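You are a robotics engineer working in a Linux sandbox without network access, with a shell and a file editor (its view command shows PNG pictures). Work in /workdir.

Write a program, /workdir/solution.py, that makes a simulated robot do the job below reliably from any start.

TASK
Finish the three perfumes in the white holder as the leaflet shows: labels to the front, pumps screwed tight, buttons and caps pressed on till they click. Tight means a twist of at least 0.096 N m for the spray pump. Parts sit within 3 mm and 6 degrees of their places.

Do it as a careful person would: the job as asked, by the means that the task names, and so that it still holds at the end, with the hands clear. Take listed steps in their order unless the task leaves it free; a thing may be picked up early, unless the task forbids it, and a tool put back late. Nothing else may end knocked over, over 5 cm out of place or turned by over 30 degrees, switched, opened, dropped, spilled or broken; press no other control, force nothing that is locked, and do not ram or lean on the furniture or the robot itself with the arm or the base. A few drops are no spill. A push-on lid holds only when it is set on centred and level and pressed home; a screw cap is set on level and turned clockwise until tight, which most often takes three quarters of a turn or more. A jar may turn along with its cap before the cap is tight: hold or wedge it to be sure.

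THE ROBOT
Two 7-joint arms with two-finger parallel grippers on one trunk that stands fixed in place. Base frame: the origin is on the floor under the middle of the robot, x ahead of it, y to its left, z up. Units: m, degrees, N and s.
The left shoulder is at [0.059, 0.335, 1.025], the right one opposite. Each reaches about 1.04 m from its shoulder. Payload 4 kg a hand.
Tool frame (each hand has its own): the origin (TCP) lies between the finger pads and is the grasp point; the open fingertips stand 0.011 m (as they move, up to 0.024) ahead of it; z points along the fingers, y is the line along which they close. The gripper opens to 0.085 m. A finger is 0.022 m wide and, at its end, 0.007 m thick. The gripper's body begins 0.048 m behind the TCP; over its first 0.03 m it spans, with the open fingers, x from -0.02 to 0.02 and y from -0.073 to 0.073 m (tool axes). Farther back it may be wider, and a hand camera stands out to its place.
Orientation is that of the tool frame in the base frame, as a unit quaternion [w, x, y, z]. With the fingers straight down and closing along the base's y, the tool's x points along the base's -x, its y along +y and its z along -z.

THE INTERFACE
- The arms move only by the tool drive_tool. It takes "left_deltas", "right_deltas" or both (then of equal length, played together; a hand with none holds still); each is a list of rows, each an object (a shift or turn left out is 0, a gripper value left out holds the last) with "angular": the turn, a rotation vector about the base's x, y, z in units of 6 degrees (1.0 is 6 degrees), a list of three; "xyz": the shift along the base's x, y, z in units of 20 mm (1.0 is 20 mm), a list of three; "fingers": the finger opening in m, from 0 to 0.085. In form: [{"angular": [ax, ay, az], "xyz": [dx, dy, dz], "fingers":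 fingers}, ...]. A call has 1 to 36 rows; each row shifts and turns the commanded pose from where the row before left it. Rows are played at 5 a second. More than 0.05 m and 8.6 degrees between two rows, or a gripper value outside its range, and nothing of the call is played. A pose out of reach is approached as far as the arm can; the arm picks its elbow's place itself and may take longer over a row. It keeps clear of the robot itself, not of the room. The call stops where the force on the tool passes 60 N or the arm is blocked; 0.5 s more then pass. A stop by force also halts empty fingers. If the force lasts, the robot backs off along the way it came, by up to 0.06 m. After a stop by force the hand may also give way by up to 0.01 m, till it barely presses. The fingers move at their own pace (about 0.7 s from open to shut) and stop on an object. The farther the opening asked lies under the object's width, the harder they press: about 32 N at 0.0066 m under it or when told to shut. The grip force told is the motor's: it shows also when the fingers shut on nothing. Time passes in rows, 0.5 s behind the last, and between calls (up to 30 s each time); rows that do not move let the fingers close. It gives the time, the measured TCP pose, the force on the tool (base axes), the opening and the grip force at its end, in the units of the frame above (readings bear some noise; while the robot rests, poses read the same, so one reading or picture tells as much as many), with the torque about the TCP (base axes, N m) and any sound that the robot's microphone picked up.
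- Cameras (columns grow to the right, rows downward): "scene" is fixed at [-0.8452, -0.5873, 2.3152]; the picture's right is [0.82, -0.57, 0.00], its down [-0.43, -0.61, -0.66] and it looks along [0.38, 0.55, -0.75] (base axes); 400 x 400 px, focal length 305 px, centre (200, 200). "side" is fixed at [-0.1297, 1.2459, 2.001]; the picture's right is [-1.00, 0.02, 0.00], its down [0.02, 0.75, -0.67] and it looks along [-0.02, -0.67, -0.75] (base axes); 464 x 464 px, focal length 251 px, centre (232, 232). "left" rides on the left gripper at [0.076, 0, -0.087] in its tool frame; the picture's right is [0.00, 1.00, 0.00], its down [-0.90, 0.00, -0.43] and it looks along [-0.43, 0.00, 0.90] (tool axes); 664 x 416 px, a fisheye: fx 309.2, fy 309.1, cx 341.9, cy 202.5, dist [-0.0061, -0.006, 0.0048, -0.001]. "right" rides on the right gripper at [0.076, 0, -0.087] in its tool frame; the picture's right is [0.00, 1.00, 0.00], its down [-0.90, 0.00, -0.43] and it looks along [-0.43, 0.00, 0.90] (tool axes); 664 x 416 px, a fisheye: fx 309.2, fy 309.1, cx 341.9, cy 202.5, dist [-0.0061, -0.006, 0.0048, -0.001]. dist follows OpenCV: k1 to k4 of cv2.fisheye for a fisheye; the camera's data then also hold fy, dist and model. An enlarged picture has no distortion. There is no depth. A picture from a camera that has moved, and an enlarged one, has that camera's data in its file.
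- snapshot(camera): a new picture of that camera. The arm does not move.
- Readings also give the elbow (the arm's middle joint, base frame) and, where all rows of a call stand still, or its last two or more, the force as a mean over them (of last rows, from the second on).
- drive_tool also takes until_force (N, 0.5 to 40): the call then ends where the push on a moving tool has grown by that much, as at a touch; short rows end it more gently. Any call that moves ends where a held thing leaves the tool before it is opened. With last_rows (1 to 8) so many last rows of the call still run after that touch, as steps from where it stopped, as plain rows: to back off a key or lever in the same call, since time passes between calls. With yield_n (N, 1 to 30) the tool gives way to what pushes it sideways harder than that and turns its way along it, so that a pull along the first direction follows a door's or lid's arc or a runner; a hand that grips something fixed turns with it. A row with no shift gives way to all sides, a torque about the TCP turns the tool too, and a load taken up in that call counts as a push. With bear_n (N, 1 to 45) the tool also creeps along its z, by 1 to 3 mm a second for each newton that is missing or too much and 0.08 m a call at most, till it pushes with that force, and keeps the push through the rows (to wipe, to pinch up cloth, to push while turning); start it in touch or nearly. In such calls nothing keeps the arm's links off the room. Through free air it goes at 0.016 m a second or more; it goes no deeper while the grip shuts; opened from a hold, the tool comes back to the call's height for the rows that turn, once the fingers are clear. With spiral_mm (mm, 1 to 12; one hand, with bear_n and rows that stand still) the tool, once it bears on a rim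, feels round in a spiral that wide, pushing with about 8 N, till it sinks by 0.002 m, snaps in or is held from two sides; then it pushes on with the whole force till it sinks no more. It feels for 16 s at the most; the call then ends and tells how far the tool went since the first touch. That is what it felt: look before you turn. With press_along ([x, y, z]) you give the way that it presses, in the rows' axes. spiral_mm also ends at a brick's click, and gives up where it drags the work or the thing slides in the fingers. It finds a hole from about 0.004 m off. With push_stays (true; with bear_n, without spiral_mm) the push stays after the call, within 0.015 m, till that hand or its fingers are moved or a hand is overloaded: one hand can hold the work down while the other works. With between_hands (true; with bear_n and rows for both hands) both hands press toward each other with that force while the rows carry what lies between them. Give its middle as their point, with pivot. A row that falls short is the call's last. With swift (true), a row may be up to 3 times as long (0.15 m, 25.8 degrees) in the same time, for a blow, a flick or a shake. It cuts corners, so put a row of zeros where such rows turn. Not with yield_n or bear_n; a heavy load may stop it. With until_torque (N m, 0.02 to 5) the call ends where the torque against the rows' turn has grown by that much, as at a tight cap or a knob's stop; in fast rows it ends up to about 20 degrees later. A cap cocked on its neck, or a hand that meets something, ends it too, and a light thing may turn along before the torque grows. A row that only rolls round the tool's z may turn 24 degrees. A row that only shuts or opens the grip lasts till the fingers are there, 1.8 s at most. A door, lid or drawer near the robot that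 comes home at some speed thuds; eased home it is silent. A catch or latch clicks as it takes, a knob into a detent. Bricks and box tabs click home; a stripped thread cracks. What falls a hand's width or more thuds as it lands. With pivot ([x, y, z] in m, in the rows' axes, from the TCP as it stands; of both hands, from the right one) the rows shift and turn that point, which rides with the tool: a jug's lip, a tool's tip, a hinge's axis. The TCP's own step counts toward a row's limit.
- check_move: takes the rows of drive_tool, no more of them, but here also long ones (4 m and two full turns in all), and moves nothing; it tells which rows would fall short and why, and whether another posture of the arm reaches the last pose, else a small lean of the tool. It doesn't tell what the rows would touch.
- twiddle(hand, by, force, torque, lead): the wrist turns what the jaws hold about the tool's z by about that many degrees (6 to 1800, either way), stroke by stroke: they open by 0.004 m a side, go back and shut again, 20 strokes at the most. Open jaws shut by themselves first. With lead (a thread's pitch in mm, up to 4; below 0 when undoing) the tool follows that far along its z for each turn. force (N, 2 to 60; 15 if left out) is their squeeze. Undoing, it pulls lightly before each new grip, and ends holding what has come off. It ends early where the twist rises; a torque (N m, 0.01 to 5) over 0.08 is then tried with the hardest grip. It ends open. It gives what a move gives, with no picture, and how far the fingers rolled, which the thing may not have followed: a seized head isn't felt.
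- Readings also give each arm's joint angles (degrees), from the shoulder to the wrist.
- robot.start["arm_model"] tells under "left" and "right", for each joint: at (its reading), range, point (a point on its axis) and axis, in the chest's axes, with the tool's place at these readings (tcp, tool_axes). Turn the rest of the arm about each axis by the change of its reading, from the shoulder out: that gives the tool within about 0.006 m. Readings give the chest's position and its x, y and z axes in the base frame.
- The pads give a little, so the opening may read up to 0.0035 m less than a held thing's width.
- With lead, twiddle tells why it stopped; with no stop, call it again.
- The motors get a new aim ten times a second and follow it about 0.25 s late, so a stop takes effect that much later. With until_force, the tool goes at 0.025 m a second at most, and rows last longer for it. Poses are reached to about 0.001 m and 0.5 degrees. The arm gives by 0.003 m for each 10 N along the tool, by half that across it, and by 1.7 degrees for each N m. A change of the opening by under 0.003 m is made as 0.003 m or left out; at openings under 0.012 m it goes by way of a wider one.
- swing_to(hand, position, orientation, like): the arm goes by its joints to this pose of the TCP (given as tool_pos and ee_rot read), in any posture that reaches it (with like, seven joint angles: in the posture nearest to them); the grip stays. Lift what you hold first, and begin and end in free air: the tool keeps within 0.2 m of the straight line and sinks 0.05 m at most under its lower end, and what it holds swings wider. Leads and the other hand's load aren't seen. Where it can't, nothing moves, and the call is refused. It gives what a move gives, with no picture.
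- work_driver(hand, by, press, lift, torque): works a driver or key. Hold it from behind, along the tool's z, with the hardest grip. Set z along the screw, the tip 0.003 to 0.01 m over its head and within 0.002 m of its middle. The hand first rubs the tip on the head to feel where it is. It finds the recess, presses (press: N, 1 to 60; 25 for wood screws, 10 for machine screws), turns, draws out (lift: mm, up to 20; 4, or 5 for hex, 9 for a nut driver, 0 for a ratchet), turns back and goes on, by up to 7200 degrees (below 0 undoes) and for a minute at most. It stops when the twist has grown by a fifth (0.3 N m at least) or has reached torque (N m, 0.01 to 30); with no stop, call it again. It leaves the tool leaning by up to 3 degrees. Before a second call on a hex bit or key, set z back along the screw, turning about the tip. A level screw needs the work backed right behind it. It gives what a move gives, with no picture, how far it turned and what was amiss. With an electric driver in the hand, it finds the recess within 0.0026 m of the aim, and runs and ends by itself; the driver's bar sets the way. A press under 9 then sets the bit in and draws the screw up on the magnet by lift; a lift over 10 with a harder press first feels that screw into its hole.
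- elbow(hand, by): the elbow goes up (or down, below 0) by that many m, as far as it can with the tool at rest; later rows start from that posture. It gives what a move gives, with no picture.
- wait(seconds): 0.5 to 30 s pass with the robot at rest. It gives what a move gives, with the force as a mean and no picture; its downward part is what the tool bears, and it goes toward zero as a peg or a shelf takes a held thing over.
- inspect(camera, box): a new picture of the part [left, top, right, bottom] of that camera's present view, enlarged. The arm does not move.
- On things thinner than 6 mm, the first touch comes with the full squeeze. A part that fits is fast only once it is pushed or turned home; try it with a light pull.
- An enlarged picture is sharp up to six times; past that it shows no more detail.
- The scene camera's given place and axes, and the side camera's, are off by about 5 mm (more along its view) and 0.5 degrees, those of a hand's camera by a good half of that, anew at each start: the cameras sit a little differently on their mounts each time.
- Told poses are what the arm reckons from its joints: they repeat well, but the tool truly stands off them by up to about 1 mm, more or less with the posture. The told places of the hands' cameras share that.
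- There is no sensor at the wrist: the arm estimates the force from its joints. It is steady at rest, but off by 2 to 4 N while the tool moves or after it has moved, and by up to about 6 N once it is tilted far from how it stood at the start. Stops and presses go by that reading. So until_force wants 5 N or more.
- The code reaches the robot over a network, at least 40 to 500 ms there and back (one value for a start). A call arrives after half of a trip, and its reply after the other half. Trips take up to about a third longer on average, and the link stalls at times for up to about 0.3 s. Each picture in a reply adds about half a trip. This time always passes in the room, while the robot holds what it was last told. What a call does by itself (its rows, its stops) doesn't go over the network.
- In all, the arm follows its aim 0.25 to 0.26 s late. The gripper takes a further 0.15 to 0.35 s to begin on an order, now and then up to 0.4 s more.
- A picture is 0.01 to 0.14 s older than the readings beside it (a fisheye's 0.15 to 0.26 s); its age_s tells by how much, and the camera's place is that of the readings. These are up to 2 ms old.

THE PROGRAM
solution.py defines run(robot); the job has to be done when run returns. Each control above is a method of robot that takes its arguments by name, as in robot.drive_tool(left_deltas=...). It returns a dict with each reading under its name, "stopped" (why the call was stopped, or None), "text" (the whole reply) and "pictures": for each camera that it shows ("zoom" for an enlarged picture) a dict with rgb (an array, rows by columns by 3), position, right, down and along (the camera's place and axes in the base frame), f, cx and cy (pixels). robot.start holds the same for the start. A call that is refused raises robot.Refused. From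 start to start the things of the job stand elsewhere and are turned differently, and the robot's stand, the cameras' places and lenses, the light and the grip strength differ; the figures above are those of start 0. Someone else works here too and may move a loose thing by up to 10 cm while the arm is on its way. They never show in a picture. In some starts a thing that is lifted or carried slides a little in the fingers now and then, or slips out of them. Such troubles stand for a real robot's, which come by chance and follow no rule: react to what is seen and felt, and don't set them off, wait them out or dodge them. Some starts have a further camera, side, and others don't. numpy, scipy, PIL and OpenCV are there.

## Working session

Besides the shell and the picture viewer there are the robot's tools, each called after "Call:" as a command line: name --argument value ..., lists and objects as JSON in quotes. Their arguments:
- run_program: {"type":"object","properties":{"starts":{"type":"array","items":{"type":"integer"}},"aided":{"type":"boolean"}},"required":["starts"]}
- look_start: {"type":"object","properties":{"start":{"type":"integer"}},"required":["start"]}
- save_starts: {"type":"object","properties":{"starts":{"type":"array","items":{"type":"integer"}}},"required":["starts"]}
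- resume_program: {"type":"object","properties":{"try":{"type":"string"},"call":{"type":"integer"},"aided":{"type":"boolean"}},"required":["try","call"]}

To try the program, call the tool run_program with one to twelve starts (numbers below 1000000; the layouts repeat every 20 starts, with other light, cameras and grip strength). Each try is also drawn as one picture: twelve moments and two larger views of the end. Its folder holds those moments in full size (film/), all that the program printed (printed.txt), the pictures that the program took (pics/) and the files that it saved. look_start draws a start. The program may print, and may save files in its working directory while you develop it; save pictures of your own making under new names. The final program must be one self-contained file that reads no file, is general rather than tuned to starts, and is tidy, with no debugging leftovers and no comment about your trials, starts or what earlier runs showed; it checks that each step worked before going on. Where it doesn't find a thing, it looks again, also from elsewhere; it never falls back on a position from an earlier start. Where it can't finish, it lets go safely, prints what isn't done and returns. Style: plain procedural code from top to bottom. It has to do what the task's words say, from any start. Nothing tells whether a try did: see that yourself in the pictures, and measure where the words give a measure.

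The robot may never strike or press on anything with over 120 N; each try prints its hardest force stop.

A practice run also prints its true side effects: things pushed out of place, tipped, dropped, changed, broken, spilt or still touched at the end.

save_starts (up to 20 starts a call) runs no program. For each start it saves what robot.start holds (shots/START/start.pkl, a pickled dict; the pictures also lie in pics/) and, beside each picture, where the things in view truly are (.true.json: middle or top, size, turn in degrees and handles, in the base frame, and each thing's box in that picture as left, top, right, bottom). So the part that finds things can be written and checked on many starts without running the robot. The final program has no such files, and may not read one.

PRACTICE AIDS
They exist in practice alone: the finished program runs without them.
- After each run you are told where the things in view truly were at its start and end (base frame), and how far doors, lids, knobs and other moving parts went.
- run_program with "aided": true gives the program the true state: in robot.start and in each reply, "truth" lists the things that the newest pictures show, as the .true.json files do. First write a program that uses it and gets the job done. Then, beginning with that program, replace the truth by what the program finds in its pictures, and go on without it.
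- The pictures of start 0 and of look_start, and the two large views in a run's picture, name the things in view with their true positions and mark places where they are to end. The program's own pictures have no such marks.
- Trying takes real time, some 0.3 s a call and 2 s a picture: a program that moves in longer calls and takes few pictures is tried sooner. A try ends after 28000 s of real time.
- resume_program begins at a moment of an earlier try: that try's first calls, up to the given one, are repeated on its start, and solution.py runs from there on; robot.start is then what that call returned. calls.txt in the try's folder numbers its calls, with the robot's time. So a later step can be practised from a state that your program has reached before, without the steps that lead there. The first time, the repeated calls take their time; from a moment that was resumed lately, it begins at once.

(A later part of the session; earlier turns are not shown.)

```bash
cd /workdir && cat src/a_head.py src/b_motion.py src/c_camera.py
```

```text
import collections
import contextlib
import functools
import itertools

import cv2
import numpy as np
from scipy.ndimage import map_coordinates, maximum_filter1d
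from scipy.spatial.transform import Rotation

HANDS = ('left', 'right')
X, Y, Z = np.eye(3)
TABLE = 0.74
TRANSIT = 0.95
WRIST = 0.3095
MAP = (0.3, -0.8), (1.1, 1.0)
MM = 0.001
FAINT = 0.3
S = {}

# The leaflet: the steps in their order, and for each perfume the place of its pocket along the holder.
STEPS = ('bottle', 'pump', 'button', 'cap')
POCKETS = {'purple': -0.08, 'green': 0.0, 'pink': 0.08}
PARTS = [(colour, kind) for kind in STEPS for colour in POCKETS]

# Tones against the table's (log brightness, red over green, green over blue). The pink perfume takes the
# gold pump and button, the green one the silver and the purple one the black.
METALS = {'pink': (-0.3, 0.08, 0.28), 'green': (-0.05, -0.06, -0.23), 'purple': (-1.0, -0.06, -0.25)}
PAINTS = {'holder': {'white': (-0.4, -0.5, 0.18)}, 'rest': {'wooden': (-0.12, 0.12, 0.0)},
          'cap': {'pink': (0.1, 0.33, -0.43), 'green': (-0.53, -0.62, 0.27), 'purple': (-0.39, 0.28, -0.93)},
          'bottle': {'pink': (-0.6, 0.35, -0.15), 'green': (-0.68, -0.19, 0.06), 'purple': (-0.73, 0.0, -0.36)},
          'pump': METALS, 'button': METALS}
HOLDER, REST = ('white', 'holder'), ('wooden', 'rest')
SURE = {'holder': 0.85, 'rest': 0.65, 'cap': 0.65, 'bottle': 0.6, 'pump': 0.62, 'button': 0.5}
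MARGINS = (1, 3, 5, 8)
CRAMP = {0: np.inf, 1: 2.5, 3: 1.0, 5: 0.4, 8: 0.0}
HOVER = 0.05
PACE = {False: 0.045, True: 0.018}
POSTURE = [10, 20, 0, 80, 0, 80, 0]
EYE = np.array([0.076, 0, -0.087])
LOOKOUTS = ((0, 0, 0), (-0.05, 0.1, -0.03), (0.04, -0.08, -0.04))
TILTS = (0, 20, 40, 60, 70, 80, 90, -20, -40, -60, -70, -80, -90)

# In mm: what each part goes on, how high its foot sits on that, and how far above its seat it first meets it.
SEATS = {'bottle': ('holder', -17, 17), 'pump': ('bottle', 68, 66), 'button': ('pump', 22, 6), 'cap': ('button', -21, 37)}

# In mm: the radius of the ring round each seat that the camera should see, and its height over the seat.
AIMS = {'bottle': (17, 17), 'pump': (8, 8), 'button': (7, 0), 'cap': (11, 25)}

# In mm: a part's width, the stretch of its axis that the pads may hold, how low they come and how far past the axis.
GRIPS = {'bottle': (46, (25, 64), (42, 30), (11, 17)), 'pump': (22.2, (2, 15), (4.5, 7.5), (4, 6.5, 11, 16)),
         'button': (13, (1, 15), (2, 4), (3.3, 4.7, 11, 15)), 'cap': (32, (8, 44), (9, 20), (5, 11, 14))}


class Trouble(Exception):
    """A step did not go as planned."""


# ---------------------------------------------------------------- geometry

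def unit(v):
    return v / np.maximum(np.linalg.norm(v, axis=-1, keepdims=True), 1e-12)


def wrap(angle):
    return (angle + 180) % 360 - 180


def azimuth(v):
    return np.degrees(np.arctan2(v[1], v[0]))


def rot(axis, degrees=1.0):
    return Rotation.from_rotvec(np.radians(degrees) * np.asarray(axis, float)).as_matrix()


def rotvec(R):
    return np.degrees(Rotation.from_matrix(R).as_rotvec())


def swing(a, b):
    """The least turn that takes the direction a to b."""
    axis = np.cross(a, b)
    return rot(unit(axis), np.degrees(np.arctan2(np.linalg.norm(axis), a @ b)))


def pose(p=(0, 0, 0), R=np.eye(3)):
    T = np.eye(4)
    T[:3, :3], T[:3, 3] = R, p
    return T


def angle_between(A, B):
    return np.linalg.norm(rotvec(A[:3, :3] @ B[:3, :3].T))


def moved(T, shift):
    return pose(T[:3, 3] + shift, T[:3, :3])


def at_height(T, z):
    return moved(T, (z - T[2, 3]) * Z)


def place(T, points):
    return np.asarray(points) @ T[:3, :3].T + T[:3, 3]


def hand_turn(heading, tilt=0.0, lean=0.0):
    """Tool axes: the camera's side faces `heading`, the fingers tilt toward that side and lean across it."""
    return rot(Z, heading) @ rot((lean, -tilt, 0)) @ np.diag([1.0, -1.0, -1.0])


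def hand_angles(R):
    x, y, z, w = Rotation.from_matrix(R @ np.diag([1.0, -1.0, -1.0])).as_quat()
    heading = wrap(2 * np.degrees(np.arctan2(z, w)))
    lean, tilt, _ = rotvec(rot(Z, -heading) @ R @ np.diag([1.0, -1.0, -1.0]))
    return np.array([heading, -tilt, lean])


# ------------------------------------------------------------------ motion

def tool(hand):
    w, x, y, z = S['now'][hand + '_ee_rot']
    return pose(S['now'][hand + '_tool_pos'], Rotation.from_quat([x, y, z, w]).as_matrix())


def width(hand):
    return S['now'][hand + '_width']


def force(hand):
    return np.array(S['now'][hand + '_contact_force'])


def joints(hand):
    return np.array(S['now'][hand + '_joint angles'])


def note(hand, reply, aim=None):
    """Keep a reply's readings, and the pose from which the hand's next rows start."""
    if aim is not None and (np.linalg.norm(reply[hand + '_tool_pos'] - aim[:3, 3]) > 0.02 or any('out of reach' in name for name in reply)):
        reply['stopped'] = reply['stopped'] or 'the pose is out of reach'
    S['now'], S['still'] = reply, False
    S['heard'] += str(reply.get('heard') or '')
    S['aim'][hand] = tool(hand) if aim is None or reply['stopped'] else aim
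    return reply


def rows_through(start, path, step=np.inf, turn=np.inf):
    rows = []
    for T in path:
        shift, spin = T[:3, 3] - start[:3, 3], rotvec(T[:3, :3] @ start[:3, :3].T)
        n = int(max(1, np.ceil(np.linalg.norm(shift) / step), np.ceil(np.linalg.norm(spin) / turn)))
        rows += [({'xyz': list(shift / n / 0.02), 'angular': list(spin / n / 6)},
                  pose(start[:3, 3] + shift * k / n, rot(spin * k / n) @ start[:3, :3])) for k in range(1, n + 1)]
        start = T
    return rows


def drive(hand, path, step=0.04, fingers=None, **options):
    rows = rows_through(S['aim'][hand], path, step, 8.0)
    for first in range(0, len(rows), 36):
        part = rows[first:first + 36]
        deltas = [row if fingers is None else dict(row, fingers=float(fingers)) for row, _ in part]
        reply = note(hand, S['robot'].drive_tool(**{hand + '_deltas': deltas}, **options), part[-1][1])
        if reply['stopped']:
            break
    return reply


def grip(hand, opening):
    reply = S['robot'].drive_tool(**{hand + '_deltas': [{'fingers': float(opening)}]})
    return note(hand, reply, S['aim'][hand])


def rest(hand):
    """Let the arm come to a standstill before a picture or a fine reading."""
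    if not S['still']:
        note(hand, S['robot'].wait(seconds=0.7), S['aim'][hand])
        S['still'] = True
        if np.linalg.norm(S['aim'][hand][:3, 3] - tool(hand)[:3, 3]) > 0.003 and np.linalg.norm(force(hand)) < 6:
            S['aim'][hand] = tool(hand)


def creep(hand, stages, step=0.02, **options):
    """Go through poses, each time making up for the small error that the arm left at the last one."""
    for T in stages:
        aim, now = S['aim'][hand], tool(hand)
        if drive(hand, [pose((T + aim - now)[:3, 3], aim[:3, :3] @ now[:3, :3].T @ T[:3, :3])], step, **options)['stopped']:
            return False
    return True


def stretch(hand, T):
    return np.linalg.norm(T[:3, 3] - WRIST * T[:3, 2] - S['shoulder'][hand])


def in_reach(hand, T):
    return 0.29 < stretch(hand, T) < 0.727


def aloft(hand, T):
    """The pose at the height for crossing the table, or as near to that as the arm reaches."""
    x, y, z = T[:3, 3] - WRIST * T[:3, 2] - S['shoulder'][hand]
    return moved(T, max(0, min(TRANSIT - T[2, 3], np.sqrt(max(0, 0.72 ** 2 - x * x - y * y)) - z)) * Z)


def bearing(hand, p):
    return azimuth(p - S['shoulder'][hand])


def feasible(hand, path):
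    rows = [row for row, _ in rows_through(S['aim'][hand], path)]
    try:
        return 'fall short' not in S['robot'].check_move(**{hand + '_deltas': rows})['text']
    except S['robot'].Refused:
        return False

# ----------------------------------------------------------------- cameras

def project(view, points):
    x, y, z = np.moveaxis((np.asarray(points) - view['T'][:3, 3]) @ view['T'][:3, :3], -1, 0)
    if view.get('model') == 'fisheye':
        r = np.maximum(np.hypot(x, y), 1e-9)
        angle = np.arctan2(r, z)
        scale = angle * (1 + sum(k * angle ** (2 * n + 2) for n, k in enumerate(view['dist']))) / r
    else:
        scale = 1 / np.maximum(z, 1e-3)
    return np.stack([view['f'] * x * scale + view['cx'], view.get('fy', view['f']) * y * scale + view['cy']], -1) - 0.5


def cast(view, pixels, z):
    """Where the rays through pixels of an enlarged picture meet the height z."""
    flat = (np.asarray(pixels, float) + 0.5 - [view['cx'], view['cy']]) / view['f']
    rays = np.concatenate([flat, np.ones_like(flat[..., :1])], -1) @ view['T'][:3, :3].T
    return view['T'][:3, 3] + rays * (z - view['T'][2, 3]) / np.minimum(rays[..., 2:], -1e-3)


def zoom(hand, centre, size):
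    """An enlarged picture of about `size` metres round a point."""
    rest(hand)
    lens = S['lens'][hand]
    view = dict(lens, T=tool(hand) @ S['mount'][hand])
    half = lens['f'] * np.arctan(size / 2 / np.linalg.norm(centre - view['T'][:3, 3]))
    limits = np.array(lens['rgb'].shape[1::-1])
    middle = np.clip(project(view, centre), 10, limits - 10)
    box = np.r_[np.maximum(middle - half, 0), np.minimum(middle + half, limits)]
    reply = S['robot'].inspect(camera=hand, box=[int(round(v)) for v in box])
    S['heard'] += str(reply.get('heard') or '')
    return dict(reply['pictures']['zoom'], T=view['T'], hand=hand, tool=tool(hand), width=width(hand),
                maps={}, covers=[(shape(boxes=jaws(width(hand)) + [PALM]), tool(hand))])


def begin(robot):
    S.clear()
    S.update(robot=robot, now=robot.start, still=True, heard='', aim={}, shoulder={}, mount={}, hue={},
             edges=(0.5, -1.0), things={}, seated=set(), searches=collections.Counter(), fitted={HOLDER}, rolled={}, fallen={}, held=None, lens={},
             out=set(HANDS), clutter=np.zeros(ground().shape[:2], np.uint16))
    for hand in HANDS:
        S['aim'][hand] = tool(hand)
        S['shoulder'][hand] = np.add(robot.start['arm_model'][hand]['point'][1], robot.start['chest position'])
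        S['lens'][hand] = lens = robot.start['pictures'][hand]
        S['mount'][hand] = np.linalg.inv(tool(hand)) @ pose(lens['position'], np.column_stack([lens[k] for k in ('right', 'down', 'along')]))
```

```bash
cd /workdir && cat src/d_shapes.py src/e_fit.py
```

```text
# ------------------------------------------------------------------ shapes
# Sizes in mm. A part's frame has its origin in the middle of its foot (a pump's: of its flange), z up its axis
# and a label toward -x. The frames of the holder and the pump rest lie in their tops.

def frame(x, y, z):
    """The closed outline of a rectangle; one of x, y and z is a number, the others are ranges."""
    flat = [np.isscalar(v) for v in (x, y, z)].index(True)
    a, b = [v for k, v in enumerate((x, y, z)) if k != flat]
    return np.insert(np.array([(a[i], b[j]) for i, j in ((0, 0), (1, 0), (1, 1), (0, 1), (0, 0))], float), flat, (x, y, z)[flat], 1)


def circle(x, y, z, r):
    turn = np.linspace(0, 2 * np.pi, 17)
    return np.column_stack([x + r * np.cos(turn), y + r * np.sin(turn), z + 0 * turn])


def rounded(box, r):
    """The edges of a box that are rounded with radius r: each as its axis, and its offset toward both faces."""
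    inner = np.array(box) + [r, -r]
    corners = list(itertools.product((0, 1), repeat=3))
    return [(inner[range(3), a], inner[range(3), b], r * (np.add(a, b) - 1))
            for a, b in itertools.combinations(corners, 2) if abs(np.subtract(a, b)).sum() == 1]


def shape(lines=(), bevels=(), rings=(), walls=(), drums=(), boxes=(), glass=()):
    """Sharp and rounded edges, rings (r, z), round walls (r, z, r, z), solid drums (r, z, z), solid and clear boxes."""
    hulls = [np.array(list(itertools.product(*box))) * MM for box in (*boxes, *glass)]
    hulls += [np.vstack([circle(0, 0, z, r) for z in ends]) * MM for r, *ends in drums]
    lines = [np.array(line) * MM for line in lines]
    corners = np.vstack(hulls or lines)
    centre = (corners.min(0) + corners.max(0)) / 2
    return dict(lines=lines, bevels=np.reshape(bevels, (-1, 3, 3)) * MM, rings=np.reshape(rings, (-1, 2)) * MM,
                walls=np.reshape(walls, (-1, 4)) * MM, drums=np.reshape(drums, (-1, 3)) * MM,
                boxes=np.reshape(boxes, (-1, 3, 2)) * MM, edges={},
                hulls=hulls, corners=corners, centre=centre, radius=np.linalg.norm(corners - centre, axis=1).max())


COLLAR = dict(rings=[(15, 0), (15, 1.2), (11.1, 15), (10, 16), (7, 20), (2, 28)],
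              walls=[(11.1, 1.2, 11.1, 15), (7, 16, 7, 20), (2, 20, 2, 28)],
              drums=[(15, 0, 1.2), (11.1, 0, 15), (10, 15, 16), (7, 16, 20), (2, 20, 28)])
BUTTON = dict(rings=[(3.4, 0), (6.5, 0), (6.5, 15), (5.5, 16)], walls=[(6.5, 0, 6.5, 15)], drums=[(6.5, 0, 15), (5.5, 15, 16)])
SHAPES = {
    'holder': shape([frame((-36, 36), (-125, 125), 0)] + [frame((-16, 16), (y - 24, y + 24), 0) for y in (-80, 0, 80)],
                    boxes=[((-36, 36), (-125, 125), (-25, 0)), ((-12, 12), (-148, 148), (-25, -14))]),
    'rest': shape([frame((-25, 25), (-85, 85), 0)] + [circle(0, y, 0, 4.5) for y in (-58, 0, 58)],
                  boxes=[((-25, 25), (-85, 85), (-60, 0))]),
    'bottle': shape([frame(-15.1, (-18, 18), (23.3, 56.3))], rounded(((-11, 11), (-19, 19), (8, 56.2)), 3),
                    rings=[(6.9, 80), (4.75, 80), (7.6, 66)], walls=[(7.6, 66, 7.6, 78)], drums=[(6.9, 66, 80), (7.6, 66, 78)],
                    boxes=[((-10.1, 10.1), (-18.1, 18.1), (9, 55.3)), ((-15.1, -14.7), (-18, 18), (23.3, 56.3))],
                    glass=[((-15, 15), (-23, 23), (0, 66))]),
    'collar': shape(**COLLAR),
    'pump': shape(rings=COLLAR['rings'] + [(1.5, -54), (7.5, 0)],
                  walls=COLLAR['walls'] + [(1.5, -54, 1.5, -14), (1.5, -14, 3.5, -8), (3.5, -8, 3.5, 0)],
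                  drums=COLLAR['drums'] + [(1.5, -54, -11), (3.5, -11, 0)]),
    'button': shape(**BUTTON),
    'head': shape(**{name: BUTTON[name] + list(np.subtract(COLLAR[name][:-1], drop))
                     for name, drop in (('rings', (0, 22)), ('walls', (0, 22, 0, 22)), ('drums', (0, 22, 22)))}),
    'cap': shape(rings=[(12.5, 0), (16, 0), (16.2, 2), (16.2, 6), (16, 44), (14, 46)], walls=[(16, 6, 16, 44)],
                 drums=[(16, 0, 44), (14, 44, 46)]),
}


# The middle of each thing as seen from above, its radius there, and the solid that shows its colour.
MARKS = {'holder': ((-25.7, 0, 0), 7, shape(boxes=[((-30, -21), (-4.5, 4.5), (-0.1, 0))])),
         'rest': ((0, 0, 0), 60, shape(boxes=[((-23, 23), (-83, 83), (-0.1, 0))])),
         'cap': ((0, 0, 25), 19, shape(drums=[(14, 9, 44)])),
         'bottle': ((0, 0, 48), 17, shape(boxes=[((-9, 9), (-18, 18), (50, 55))])),
         'pump': ((0, 0, 8), 12, shape(drums=[(10, 1, 15)])),
         'button': ((0, 0, 8), 7.5, shape(drums=[(5.7, 1, 15)]))}
PALM = (-20, 20), (-73, 73), (-100, -55)


def fingertip(opening):
    """How far the fingertips stand ahead of the TCP."""
    return 0.0105 + 0.05715 * (np.sqrt(1 - (0.655 - (0.085 - opening) / 0.1143) ** 2) - 0.756)


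def jaws(opening):
    """The boxes of the fingers and their links in the tool frame; the two pads come first."""
    y, tip = opening / 2 / MM, fingertip(opening) / MM
    return [((-x, x), sorted((side * (y + a), side * (y + b))), (tip - c, tip - d))
            for x, a, b, c, d in ((11, 0, 7.5, 37.5, 0), (7.5, 7.5, 14, 42, 6.5), (18, 0, 33, 60, 38)) for side in (-1, 1)]


def gripper(opening):
    """The boxes of the fingers, their outer links, the hand's body, its camera and the wrist."""
    y, z = np.linspace((opening / 2 / MM + 33, fingertip(opening) / MM - 45), (min(74, 63 + 200 * opening), -64 - 280 * opening), 4).T
    links = [((-19, 19), (-y[n + 1], y[n + 1]), (z[n + 1] if n < 2 else -100, z[n])) for n in range(3)]
    return np.array(jaws(opening) + links + [((-56, 100), (-16, 16), (-125, -83)), ((-45, 45), (-45, 45), (-250, -100)),
                                             ((0, 85), (-47, 47), (-175, -137)), ((-60, 60), (-60, 60), (-370, -250))]) * MM


def pad_edges(opening):
    """The edges of the finger pads that the hand's own camera sees."""
    y, tip = opening / 2 / MM, fingertip(opening) / MM
    lines = [[(11, dy, 7), (11, dy, 36.3)] for dy in (0, 1.5, 6.62)] + [
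        [(11, 2, 37.33), (11, 6.1, 37.33)], [(-5, 0, 0), (5, 0, 0)], [(-11, 0, 7), (-11, 0, 36.3)],
        [(9.62, 1, 1.38), (9.62, 5.9, 1.38)], [(-10, 0, 37.33), (10, 0, 37.33)]]
    return shape([[(x, side * (y + dy), tip - dz) for x, dy, dz in line] for line in lines for side in (-1, 1)])


def along(line, spacing):
    """Evenly spaced points on the pieces of a line, and the way it runs at each."""
    pieces = [(a, b, max(1, round(np.linalg.norm(b - a) / spacing))) for a, b in zip(line, line[1:])]
    return np.vstack([np.hstack([a + np.outer((np.arange(n) + 0.5) / n, b - a), np.tile(unit(b - a), (n, 1))])
                      for a, b, n in pieces])


def edges(form, eye, spacing):
    """Points on a shape's edges, and on the outline of its round walls as seen from `eye`, with their directions."""
    if spacing not in form['edges']:
        sharp = [along(line, spacing) for line in form['lines']]
        for r, z in form['rings']:
            turn = np.linspace(0, 2 * np.pi, max(8, round(2 * np.pi * r / spacing)), endpoint=False)
            sharp.append(np.column_stack([r * np.cos(turn), r * np.sin(turn), z + 0 * turn, -np.sin(turn), np.cos(turn), 0 * turn]))
        walls = [along(wall.reshape(2, 2), spacing) for wall in form['walls']]
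        bevels = [np.r_[point, bevel[2]] for bevel in form['bevels'] for point in along(bevel[:2], spacing)]
        form['edges'][spacing] = np.vstack(sharp), np.vstack(walls + [np.zeros((0, 4))]), np.reshape(bevels, (-1, 9))
    sharp, walls, bevels = form['edges'][spacing]
    points, ways, outward = np.hsplit(bevels, 3)
    across = unit(np.cross(ways, eye - points))
    against_air = abs((across * np.sign(outward)).sum(1)) > abs(across).max(1)
    soft = np.hstack([points + outward * np.where(against_air[:, None], abs(across), 0.5 ** 0.5), ways])
    cosine = (walls[:, 0] + walls[:, 2] / walls[:, 3] * (eye[2] - walls[:, 1])) / max(np.hypot(*eye[:2]), 1e-6)
    r, z, dr, dz = np.tile(walls[abs(cosine) < 1], (2, 1)).T
    turn = np.arctan2(eye[1], eye[0]) + np.outer((1, -1), np.arccos(cosine[abs(cosine) < 1])).ravel()
    c, s = np.cos(turn), np.sin(turn)
    return np.hsplit(np.vstack([sharp, soft, np.column_stack([r * c, r * s, z, dr * c, dr * s, dz])]), 2)


def hidden(form, points, eye, grow=-0.00015):
    """Which points the shape's solids hide from `eye`; all in the shape's frame."""
    p, d = points[:, None], (eye - points)[:, None] + 1e-12
    near, far = np.sort((form['boxes'] + [-grow, grow] - p[..., None]) / d[..., None], -1).transpose(3, 0, 1, 2)
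    blocked = (np.maximum(near.max(-1), 0) < np.minimum(far.min(-1), 1)).any(1)
    a, b = (d[..., :2] ** 2).sum(-1), (p[..., :2] * d[..., :2]).sum(-1)
    root = np.sqrt(np.maximum(b * b - a * ((p[..., :2] ** 2).sum(-1) - (form['drums'][:, 0] + grow) ** 2), 0))
    near, far = np.sort((form['drums'][:, 1:] + [-grow, grow] - p[..., 2:]) / d[..., 2:], -1).transpose(2, 0, 1)
    return blocked | (np.maximum(np.maximum(near, (-b - root) / a), 0) < np.minimum(far, (-b + root) / a)).any(1)


# ------------------------------------------------- fitting shapes to pictures

def eye_in(view, T):
    return (view['T'][:3, 3] - T[:3, 3]) @ T[:3, :3]


def pixel_size(view, point):
    return (point - view['T'][:3, 3]) @ view['T'][:3, 2] / view['f']


def outline(view, form, T, spacing):
    """A shape's visible edge points, their pixels and the directions across the edges in the picture."""
    eye = eye_in(view, T)
    points, ways = edges(form, eye, spacing)
    seen = ~hidden(form, points, eye)
    points, ways = place(T, points[seen]), ways[seen] @ T[:3, :3].T
    sight = unit(place(T, form['centre']) - view['T'][:3, 3])
    for other, where in view['covers']:
        offset = place(where, other['centre']) - view['T'][:3, 3]
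        if offset @ offset - (offset @ sight) ** 2 < (other['radius'] + form['radius']) ** 2:
            seen = ~hidden(other, (points - where[:3, 3]) @ where[:3, :3], eye_in(view, where), 0.0003)
            points, ways = points[seen], ways[seen]
    pixels = project(view, points)
    run = (project(view, points + 1e-4 * ways) - pixels) * pixel_size(view, points)[:, None] / 1e-4
    seen = (np.linalg.norm(run, axis=1) > 0.3) & (pixels > 4).all(1) & (pixels < np.array(view['rgb'].shape[1::-1]) - 4).all(1)
    return points[seen], pixels[seen], unit(run[seen, ::-1]) * [1, -1]


def tones(view, blur=1.0):
    """Log brightness, red over green and green over blue."""
    logs = np.log(cv2.GaussianBlur(view['rgb'].astype(np.float32), (0, 0), blur) + 12)
    return logs @ np.array([[1 / 3, 1, 0], [1 / 3, -1, 1], [1 / 3, 0, -1]], np.float32)


def edge_maps(view, blur):
    """How clear an edge there is at each pixel, from 0 to 255, for eight directions; and the slopes of the tones."""
    if blur not in view['maps']:
        dy, dx = np.gradient(tones(view, blur) * np.float32([1, 1.5, 1]) * blur, axis=(0, 1))
        across = np.array([np.linalg.norm(np.cos(a) * dx + np.sin(a) * dy, axis=-1) for a in np.float32(np.arange(8) * np.pi / 8)])
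        clear = np.maximum(across - np.roll(across, 4, 0), 0) ** 2
        clear /= clear + (0.025 + 2 * np.median(across[:, ::5, ::5])) ** 2
        view['maps'][blur] = np.uint8(255 * clear + 0.5), np.int16(15000 * dx), np.int16(15000 * dy)
    return view['maps'][blur]


def direction(normals):
    return np.round(np.arctan2(normals[:, 1], normals[:, 0]) / np.pi * 8).astype(int) % 8


def search(views, form, poses, shifts, grain):
    """Slide a shape from each pose by the shifts; gives the best fit as (weight of evidence, pose)."""
    found = []
    for T in poses:
        centre, weight = place(T, form['centre']), np.zeros(len(shifts))
        for view in views:
            maps = edge_maps(view, max(1.0, round(grain / pixel_size(view, poses[0][:3, 3]) / 2)))[0]
            _, pixels, normals = outline(view, form, T, 2 * grain)
            slides, cells = (np.round(p).astype(int) @ (1, maps.shape[2]) for p in (project(view, centre + shifts) - project(view, centre), pixels))
            clear = maps.take(cells + direction(normals) * maps[0].size + slides[:, None], mode='clip').sum(1) / 255
            weight += (clear - FAINT * len(cells)) * 2 * grain
        found.append((weight.max(), moved(T, shifts[weight.argmax()])))
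    return max(found, key=lambda fit: fit[0])


def nearest_edges(view, points, pixels, normals, reach):
    """How far across the outline the picture's edge lies at each point (m), and how clear it is."""
    size = pixel_size(view, points)
    blur = 1.0 if reach < 6 * size.mean() else 2.0
    maps, *slopes = edge_maps(view, blur)
    steps = np.arange(-np.ceil(reach / size.mean()) - 1, np.ceil(reach / size.mean()) + 1.1, 0.5)
    u, v = (pixels[:, None] + steps[:, None] * normals[:, None]).astype(np.float32).transpose(2, 0, 1)
    dx, dy = (cv2.remap(slope, u, v, cv2.INTER_LINEAR) for slope in slopes)
    steep = np.linalg.norm(dx * normals[:, None, :1] + dy * normals[:, None, 1:], axis=-1)
    clear = map_coordinates(maps, [direction(normals)[:, None] + 0 * u, v, u], float, order=1) / 255
    peak = (steep >= np.roll(steep, 1, 1)) & (steep > np.roll(steep, -1, 1)) & (abs(steps) < steps[-1] - 0.4)
    merit = peak * clear * np.exp(-0.5 * (steps * size[:, None] / reach) ** 2)
    n, k = np.arange(len(pixels)), np.clip((merit * steep ** 0.3).argmax(1), 1, len(steps) - 2)
    a, b, c = steep[n, k - 1], steep[n, k], steep[n, k + 1]
    return (steps[k] + 0.5 * np.clip((a - c) / (2 * (a - 2 * b + c) - 1e-9), -0.5, 0.5)) * size, merit[n, k]


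def nudged(T, axes, change):
    return axes @ pose(change[:3] * MM, rot(change[3:])) @ np.linalg.inv(axes) @ T


def refine(views, form, T, axes, slack, reach):
    """Draw a shape onto the edges in the pictures. It may shift along and turn about `axes` by about `slack` (mm, degrees).

    Gives the pose, the mean clearness of its edges and their weight of evidence."""
    slack, change = np.array(slack, float), np.zeros(6)
    finest = max(0.0003, 0.8 * min(pixel_size(view, T[:3, 3]) for view in views))
    for reach in np.r_[np.geomspace(max(reach, finest), finest, 5), finest]:
        rows = []
        for view in views:
            points, pixels, normals = outline(view, form, nudged(T, axes, change), 0.001)
            if len(points):
                slopes = [((project(view, place(nudged(np.eye(4), axes, 0.01 * step), points)) - pixels) * normals).sum(1)
                          * pixel_size(view, points) / 0.01 for step in np.eye(6)]
                rows.append(np.column_stack([*slopes, *nearest_edges(view, points, pixels, normals, reach)]))
        if not rows:
            return T, 0.0, 0.0
        rows = np.vstack(rows)
        slopes, offsets, clear, step = rows[:, :6] * slack, rows[:, 6], rows[:, 7], np.zeros(6)
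        for _ in range(4):
            weight = clear / (1 + ((offsets - slopes @ step) / (0.4 * reach)) ** 2) / (2 * finest) ** 2
            step = np.linalg.solve(slopes.T * weight @ slopes + np.eye(6), slopes.T * weight @ offsets - change / (slack + 1e-9))
        change = change + step * slack
    return nudged(T, axes, change), clear.sum() / (len(clear) + 5), (clear - FAINT).sum() * 0.001


def calibrate(hand, view):
    """Find how a hand's camera really sits on its mount from a picture of the open fingers; tells whether they showed."""
    form, camera, grid = pad_edges(view['width']), view['T'], np.arange(-14, 14.1, 0.5) * MM
    view = dict(view, covers=[])
    shifts = np.array(list(itertools.product(grid, grid))) @ camera[:3, :2].T
    poses = [moved(view['tool'], depth * MM * camera[:3, 2]) for depth in range(-20, 21, 2)]
    T = search([view], form, poses, shifts, 0.0006)[1]
    T, clear, _ = refine([view], form, T, camera, (4, 4, 6, 0.35, 0.35, 0.35), 0.0015)
    if clear > 0.65:
        S['mount'][hand] = np.linalg.inv(T) @ camera
    return clear > 0.65
```

```bash
cd /workdir && cat src/f_find.py
```

```text
# ------------------------------------------------------------ finding things

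def pixel_grid(view):
    return np.moveaxis(np.indices(view['rgb'].shape[:2])[::-1], 0, -1)


def learn_table(hand, views):
    """The table's hue as this hand's camera shows it."""
    samples = []
    for view in views:
        x, y, _ = np.moveaxis(cast(view, pixel_grid(view), TABLE), -1, 0)
        samples.append(tones(view)[(0.5 < x) & (x < 0.8) & (-0.15 < y) & (y < 0.5)])
    S['hue'][hand] = np.median(np.vstack(samples), 0)[1:]


def shades(view):
    """Each pixel's tone against the table's."""
    if 'shades' not in view['maps']:
        tone = tones(view, 1.2) - np.float32([0, *S['hue'][view['hand']]])
        alike = np.linalg.norm(tone[..., 1:], axis=-1) < 0.08
        tone[..., 0] -= np.median(tone[alike, 0]) if alike.sum() > 2000 else np.percentile(tone[..., 0], 70)
        view['maps']['shades'] = tone
    return view['maps']['shades']


def silhouette(view, form, T, grow=0):
    mask = np.zeros(view['rgb'].shape[:2], np.uint8)
    for points in form['hulls']:
        points = place(T, points)
        points = points[(points - view['T'][:3, 3]) @ view['T'][:3, 2] > 0.02]
        if len(points) > 2:
            cv2.fillConvexPoly(mask, cv2.convexHull(np.round(project(view, points)).astype(np.int32)), 1)
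    kernel = cv2.getStructuringElement(cv2.MORPH_ELLIPSE, (2 * abs(grow) + 1,) * 2)
    return (cv2.dilate if grow > 0 else cv2.erode)(mask, kernel) > 0


def foreign(view):
    """The pixels that do not look like the table."""
    if 'foreign' not in view['maps']:
        light, red, yellow = np.moveaxis(shades(view), -1, 0)
        view['maps']['foreign'] = np.hypot(red / 0.07, (yellow + 0.08 * np.minimum(light, 0)) / 0.13) > 1
    return view['maps']['foreign']


def lookup(view, mask, points):
    """A mask's value at the pictures of points, and False outside the picture."""
    u, v = np.moveaxis(project(view, points).astype(np.float32), -1, 0)
    return cv2.remap(mask.astype(np.uint8), u, v, cv2.INTER_NEAREST) > 0


def ground():
    """The middles of the map's cells, 4 mm apart, at the table's height."""
    x, y = np.meshgrid(np.arange(MAP[0][0], MAP[1][0], 0.004), np.arange(MAP[0][1], MAP[1][1], 0.004), indexing='ij')
    return np.dstack([x + 0.002, y + 0.002, TABLE + 0 * x])


def learn_edges(views):
    """The table's front edge and its right one."""
    cells = ground()
    bare = np.any([lookup(view, ~foreign(view), cells) for view in views], 0) & (cells[..., 0] < 0.8)
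    _, labels, stats, _ = cv2.connectedComponentsWithStats(cv2.erode(bare.astype(np.uint8), np.ones((3, 3))))
    top = labels == 1 + stats[1:, cv2.CC_STAT_AREA].argmax()
    S['edges'] = (np.percentile(cells[top.argmax(0)[top.any(0)], 0, 0], 30) - 0.006,
                  np.percentile(cells[0, top.argmax(1)[top.any(1)], 1], 30) - 0.006)


def on_table(points, margin=0.0):
    return (points[..., 0] > S['edges'][0] + margin) & (points[..., 1] > S['edges'][1] + margin) & (points[..., 0] < 0.97)


def painted(view, tone):
    """The pixels that are close to a tone."""
    if tone not in view['maps']:
        distance = np.linalg.norm((shades(view) - np.float32(tone)) * np.float32([0.3, 1.3, 1]), axis=-1)
        view['maps'][tone] = foreign(view) & (distance < 0.12 + 0.25 * np.hypot(*tone[1:]))
    return view['maps'][tone]


def coloured(view, colour, kind, fallen):
    """The pixels in a thing's colour. A bottle that has fallen over may show only its label, which matches its cap."""
    liquid, label = (np.array(PAINTS[name][colour]) for name in (kind, 'cap' if kind == 'bottle' and fallen else kind))
    return np.any([painted(view, tuple(tone)) for tone in np.linspace(liquid, label, 3)], 0)


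def upright(T):
    return T[2, 2] > 0.9


def form_of(kind, T):
    """The shape that a thing shows: a standing pump has its tube hidden, and a fitted button is one with its pump."""
    if kind == 'button' and T[2, 3] > TABLE + 0.09:
        return SHAPES['head']
    return SHAPES['collar' if kind == 'pump' and upright(T) else kind]


def looks_round(kind, T):
    """Whether a thing looks the same from all sides."""
    return abs(T[2, 2]) > 0.9 and not SHAPES[kind]['lines']


def middle(kind, T):
    return place(T, np.array(MARKS[kind][0]) * MM)


def attitudes(kind):
    """The ways in which a thing can rest on a surface at height 0, the likeliest first."""
    lying, flipped = rot(Y, -90), rot(Y, 180)
    turns = {'bottle': [np.eye(3), lying, rot(Y, 90), lying @ rot(Z, 90), lying @ rot(Z, -90)], 'pump': [rot(Y, -104.5)],
             'cap': [lying, np.eye(3), flipped], 'button': [lying, np.eye(3), flipped]}.get(kind, [np.eye(3)])
    points = SHAPES[kind]['corners']
    return [pose(-(R @ MARKS[kind][0] * MM) * [1, 1, 0] - (points @ R[2]).min() * Z, R) for R in turns]


def spun(T, point, degrees):
    """A pose turned about the vertical through a point."""
    return pose(point, rot(Z, degrees)) @ pose(-np.asarray(point)) @ T


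def flat_grid(radius, step):
    side = np.arange(-round(radius / step), round(radius / step) + 1) * step
    return np.array([(x, y, 0) for x in side for y in side if np.hypot(x, y) <= radius + step / 2])


def in_view(view, point, border=15):
    pixel, ahead = project(view, point), (point - view['T'][:3, 3]) @ view['T'][:3, 2]
    return ahead > 0.03 and (pixel > border).all() and (pixel < np.array(view['rgb'].shape[1::-1]) - border).all()


def among(view, things):
    """The same picture, knowing that these things may hide others in it."""
    covers = [(dict(form_of(kind, T), boxes=form_of(kind, T)['boxes'][:1]), T) for (_, kind), T in things.items()]
    return dict(view, covers=view['covers'] + covers)


def unexplained(view, things, rim=0.002):
    """The pixels on the table that show neither the table nor a known thing."""
    mask = foreign(view) & on_table(cast(view, pixel_grid(view), TABLE), 0.005)
    for form, T in view['covers'][:1] + [(form_of(kind, T), T) for (_, kind), T in things.items()]:
        if in_view(view, T[:3, 3], -400):
            mask = mask & ~silhouette(view, form, T, round(rim / pixel_size(view, T[:3, 3])))
    return mask


def spots(mask, radius, least):
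    """The middles of the patches of about this radius (pixels) in a mask."""
    shrink = max(1, int(radius / 5))
    small = cv2.resize(mask.astype(np.float32), None, fx=1 / shrink, fy=1 / shrink, interpolation=cv2.INTER_AREA)
    inner, outer = (cv2.GaussianBlur(small, (0, 0), radius / shrink * k, borderType=cv2.BORDER_CONSTANT) for k in (0.7, 1.4))
    peak = inner - outer
    v, u = np.nonzero((peak > least) & (peak >= cv2.dilate(peak, np.ones((9, 9)))))
    return (np.column_stack([u, v]) + 0.5) * shrink - 0.5


def fit_near(views, kind, T, radius, turn):
    """The best fit of a thing that rests as in T, within a distance of it and an angle about the vertical."""
    form = form_of(kind, T)
    turn = 0 if looks_round(kind, T) else turn
    step, grain = np.clip(0.25 / form['radius'], 5, 15), max(0.0008, radius / 14, form['radius'] / 70)
    for radius, turn, step in ((radius, turn, step), (2 * grain, min(turn, 0.7 * step), step / 4)):
        poses = [spun(T, middle(kind, T), a) for a in np.arange(-(turn // step), turn // step + 1) * step]
        evidence, T = search(views, form, poses, flat_grid(radius, grain), grain)
    return evidence, T


def sharpen(views, kind, T, reach=0.0015):
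    return refine(views, form_of(kind, T), T, pose(middle(kind, T)), (3, 3, 0.3, 0, 0, 5), reach)


def shares(views, kind, T):
    """For each of a kind's colours, how much of a thing's surface shows it."""
    masks = [(view, silhouette(view, MARKS[kind][2], T)) for view in views]
    total = max(1, sum(mask.sum() for _, mask in masks))
    return {colour: sum(coloured(view, colour, kind, not upright(T))[mask].sum() for view, mask in masks) / total for colour in PAINTS[kind]}


def colour_of(views, kind, T):
    """The colour of a thing, or None. Gold glares, so a little of it counts for much."""
    share = shares(views, kind, T)
    if PAINTS[kind] is METALS:
        share['pink'] *= 3
    return max(share, key=share.get) if max(share.values()) > 0.15 else None


def apart(view, mask, kind, T):
    """How well a thing's silhouette fills a patch of the mask, and ends with it."""
    step = max(1, round(0.002 / pixel_size(view, T[:3, 3])))
    inner, outer = silhouette(view, MARKS[kind][2], T, -step // 2), silhouette(view, form_of(kind, T), T, step)
    ring = cv2.dilate(outer.astype(np.uint8), np.ones((8 * step + 1,) * 2)).astype(bool) & ~outer
    return 0.4 * foreign(view)[inner].sum() / max(1, inner.sum()) - mask[ring].sum() / max(1, ring.sum())


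def first_guesses(view, mask, kind, colours, thorough):
    """The points at which a picture may show a thing of this kind."""
    size = pixel_size(view, cast(view, (view['cx'], view['cy']), TABLE + 0.02))
    radius = MARKS[kind][1] * MM / size
    if PAINTS[kind] is METALS:
        _, labels, stats, _ = cv2.connectedComponentsWithStats(mask.astype(np.uint8))
        pixels = spots(mask & (thorough | (stats[labels, cv2.CC_STAT_AREA] * size ** 2 < 0.0016)), radius, 0.15 if thorough else 0.24)
        there = cv2.blur(shades(view), (5, 5))[tuple(pixels.astype(int).T[::-1])]
        pixels = pixels[abs(there[:, 1] - 0.25 * there[:, 2]) < 0.12]
    else:
        pixels = np.vstack([spots(mask & coloured(view, colour, kind, thorough), radius, 0.13) for colour in colours])
    return list(cast(view, pixels, TABLE + middle(kind, attitudes(kind)[0])[2]))


def candidates(views, kind, colours, things, thorough):
    """Places where the pictures show a thing of this kind, as (merit, pose), the best first."""
    masks, size = [unexplained(view, things) for view in views], MARKS[kind][1] * MM
    points = [p for view, mask in zip(views, masks) for p in first_guesses(view, mask, kind, colours, thorough)]
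    ways = attitudes(kind)[:1 if kind == 'bottle' and not thorough else None]
    guesses = [([moved(A, [*p[:2], TABLE]) for A in ways], 0.85 * size, 180) for n, p in enumerate(points)
               if all(np.linalg.norm(p - q) > 0.4 * size for q in points[:n])]
    if kind == 'pump' and REST in things:
        guesses += [([things[REST] @ pose(y * Y)], 0.004, 0) for y in (-0.058, 0, 0.058)]
    found, taken = [], [middle(other, T) for (_, other), T in things.items() if other in STEPS]
    for poses, radius, turn in guesses:
        seen = [n for n, view in enumerate(views) if in_view(view, middle(kind, poses[0]), min(size, 0.015) / pixel_size(view, poses[0][:3, 3]) + 8)]
        if seen and all(np.linalg.norm(middle(kind, poses[0]) - point) > 0.012 for point in taken):
            T = max((fit_near([views[n] for n in seen], kind, T, radius, turn) for T in poses), key=lambda fit: fit[0])[1]
            fits = [sharpen([views[n]], kind, fit_near([views[n]], kind, T, 0.003, 0)[1]) for n in seen]
            merits = [(clear, apart(views[n], masks[n], kind, there)) for n, (there, clear, _) in zip(seen, fits) if clear]
            if merits:
                found.append((np.mean(merits, 0).sum(), max(fits, key=lambda fit: fit[2])[0]))
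    found.sort(key=lambda fit: -fit[0])
    return [fit for n, fit in enumerate(found)
            if all(np.linalg.norm(middle(kind, fit[1]) - middle(kind, other[1])) > 1.4 * size for other in found[:n])]


def identify(views, things):
    """Add to `things` all that the pictures surely show; the large kinds come first."""
    for kind in PAINTS:
        colours = [colour for colour in PAINTS[kind] if (colour, kind) not in things]
        if colours:
            for merit, T in candidates([among(view, things) for view in views], kind, colours, things, False):
                colour = colour_of([view for view in views if in_view(view, middle(kind, T))], kind, T)
                if merit > SURE[kind] and colour in colours:
                    things.setdefault((colour, kind), T)


def leads(views, key, things):
    """The poses in which the pictures may show a part, the likeliest first."""
    colour, kind = key
    found = []
    for merit, T in candidates([among(view, things) for view in views], kind, [colour], things, True):
        share = shares([view for view in views if in_view(view, middle(kind, T))], kind, T)[colour]
        found.append((merit + 0.3 * min(share, 0.5) - 0.4 * np.linalg.norm((T - things[HOLDER])[:2, 3]), T))
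    return [T for _, T in sorted(found, key=lambda lead: -lead[0])]
```

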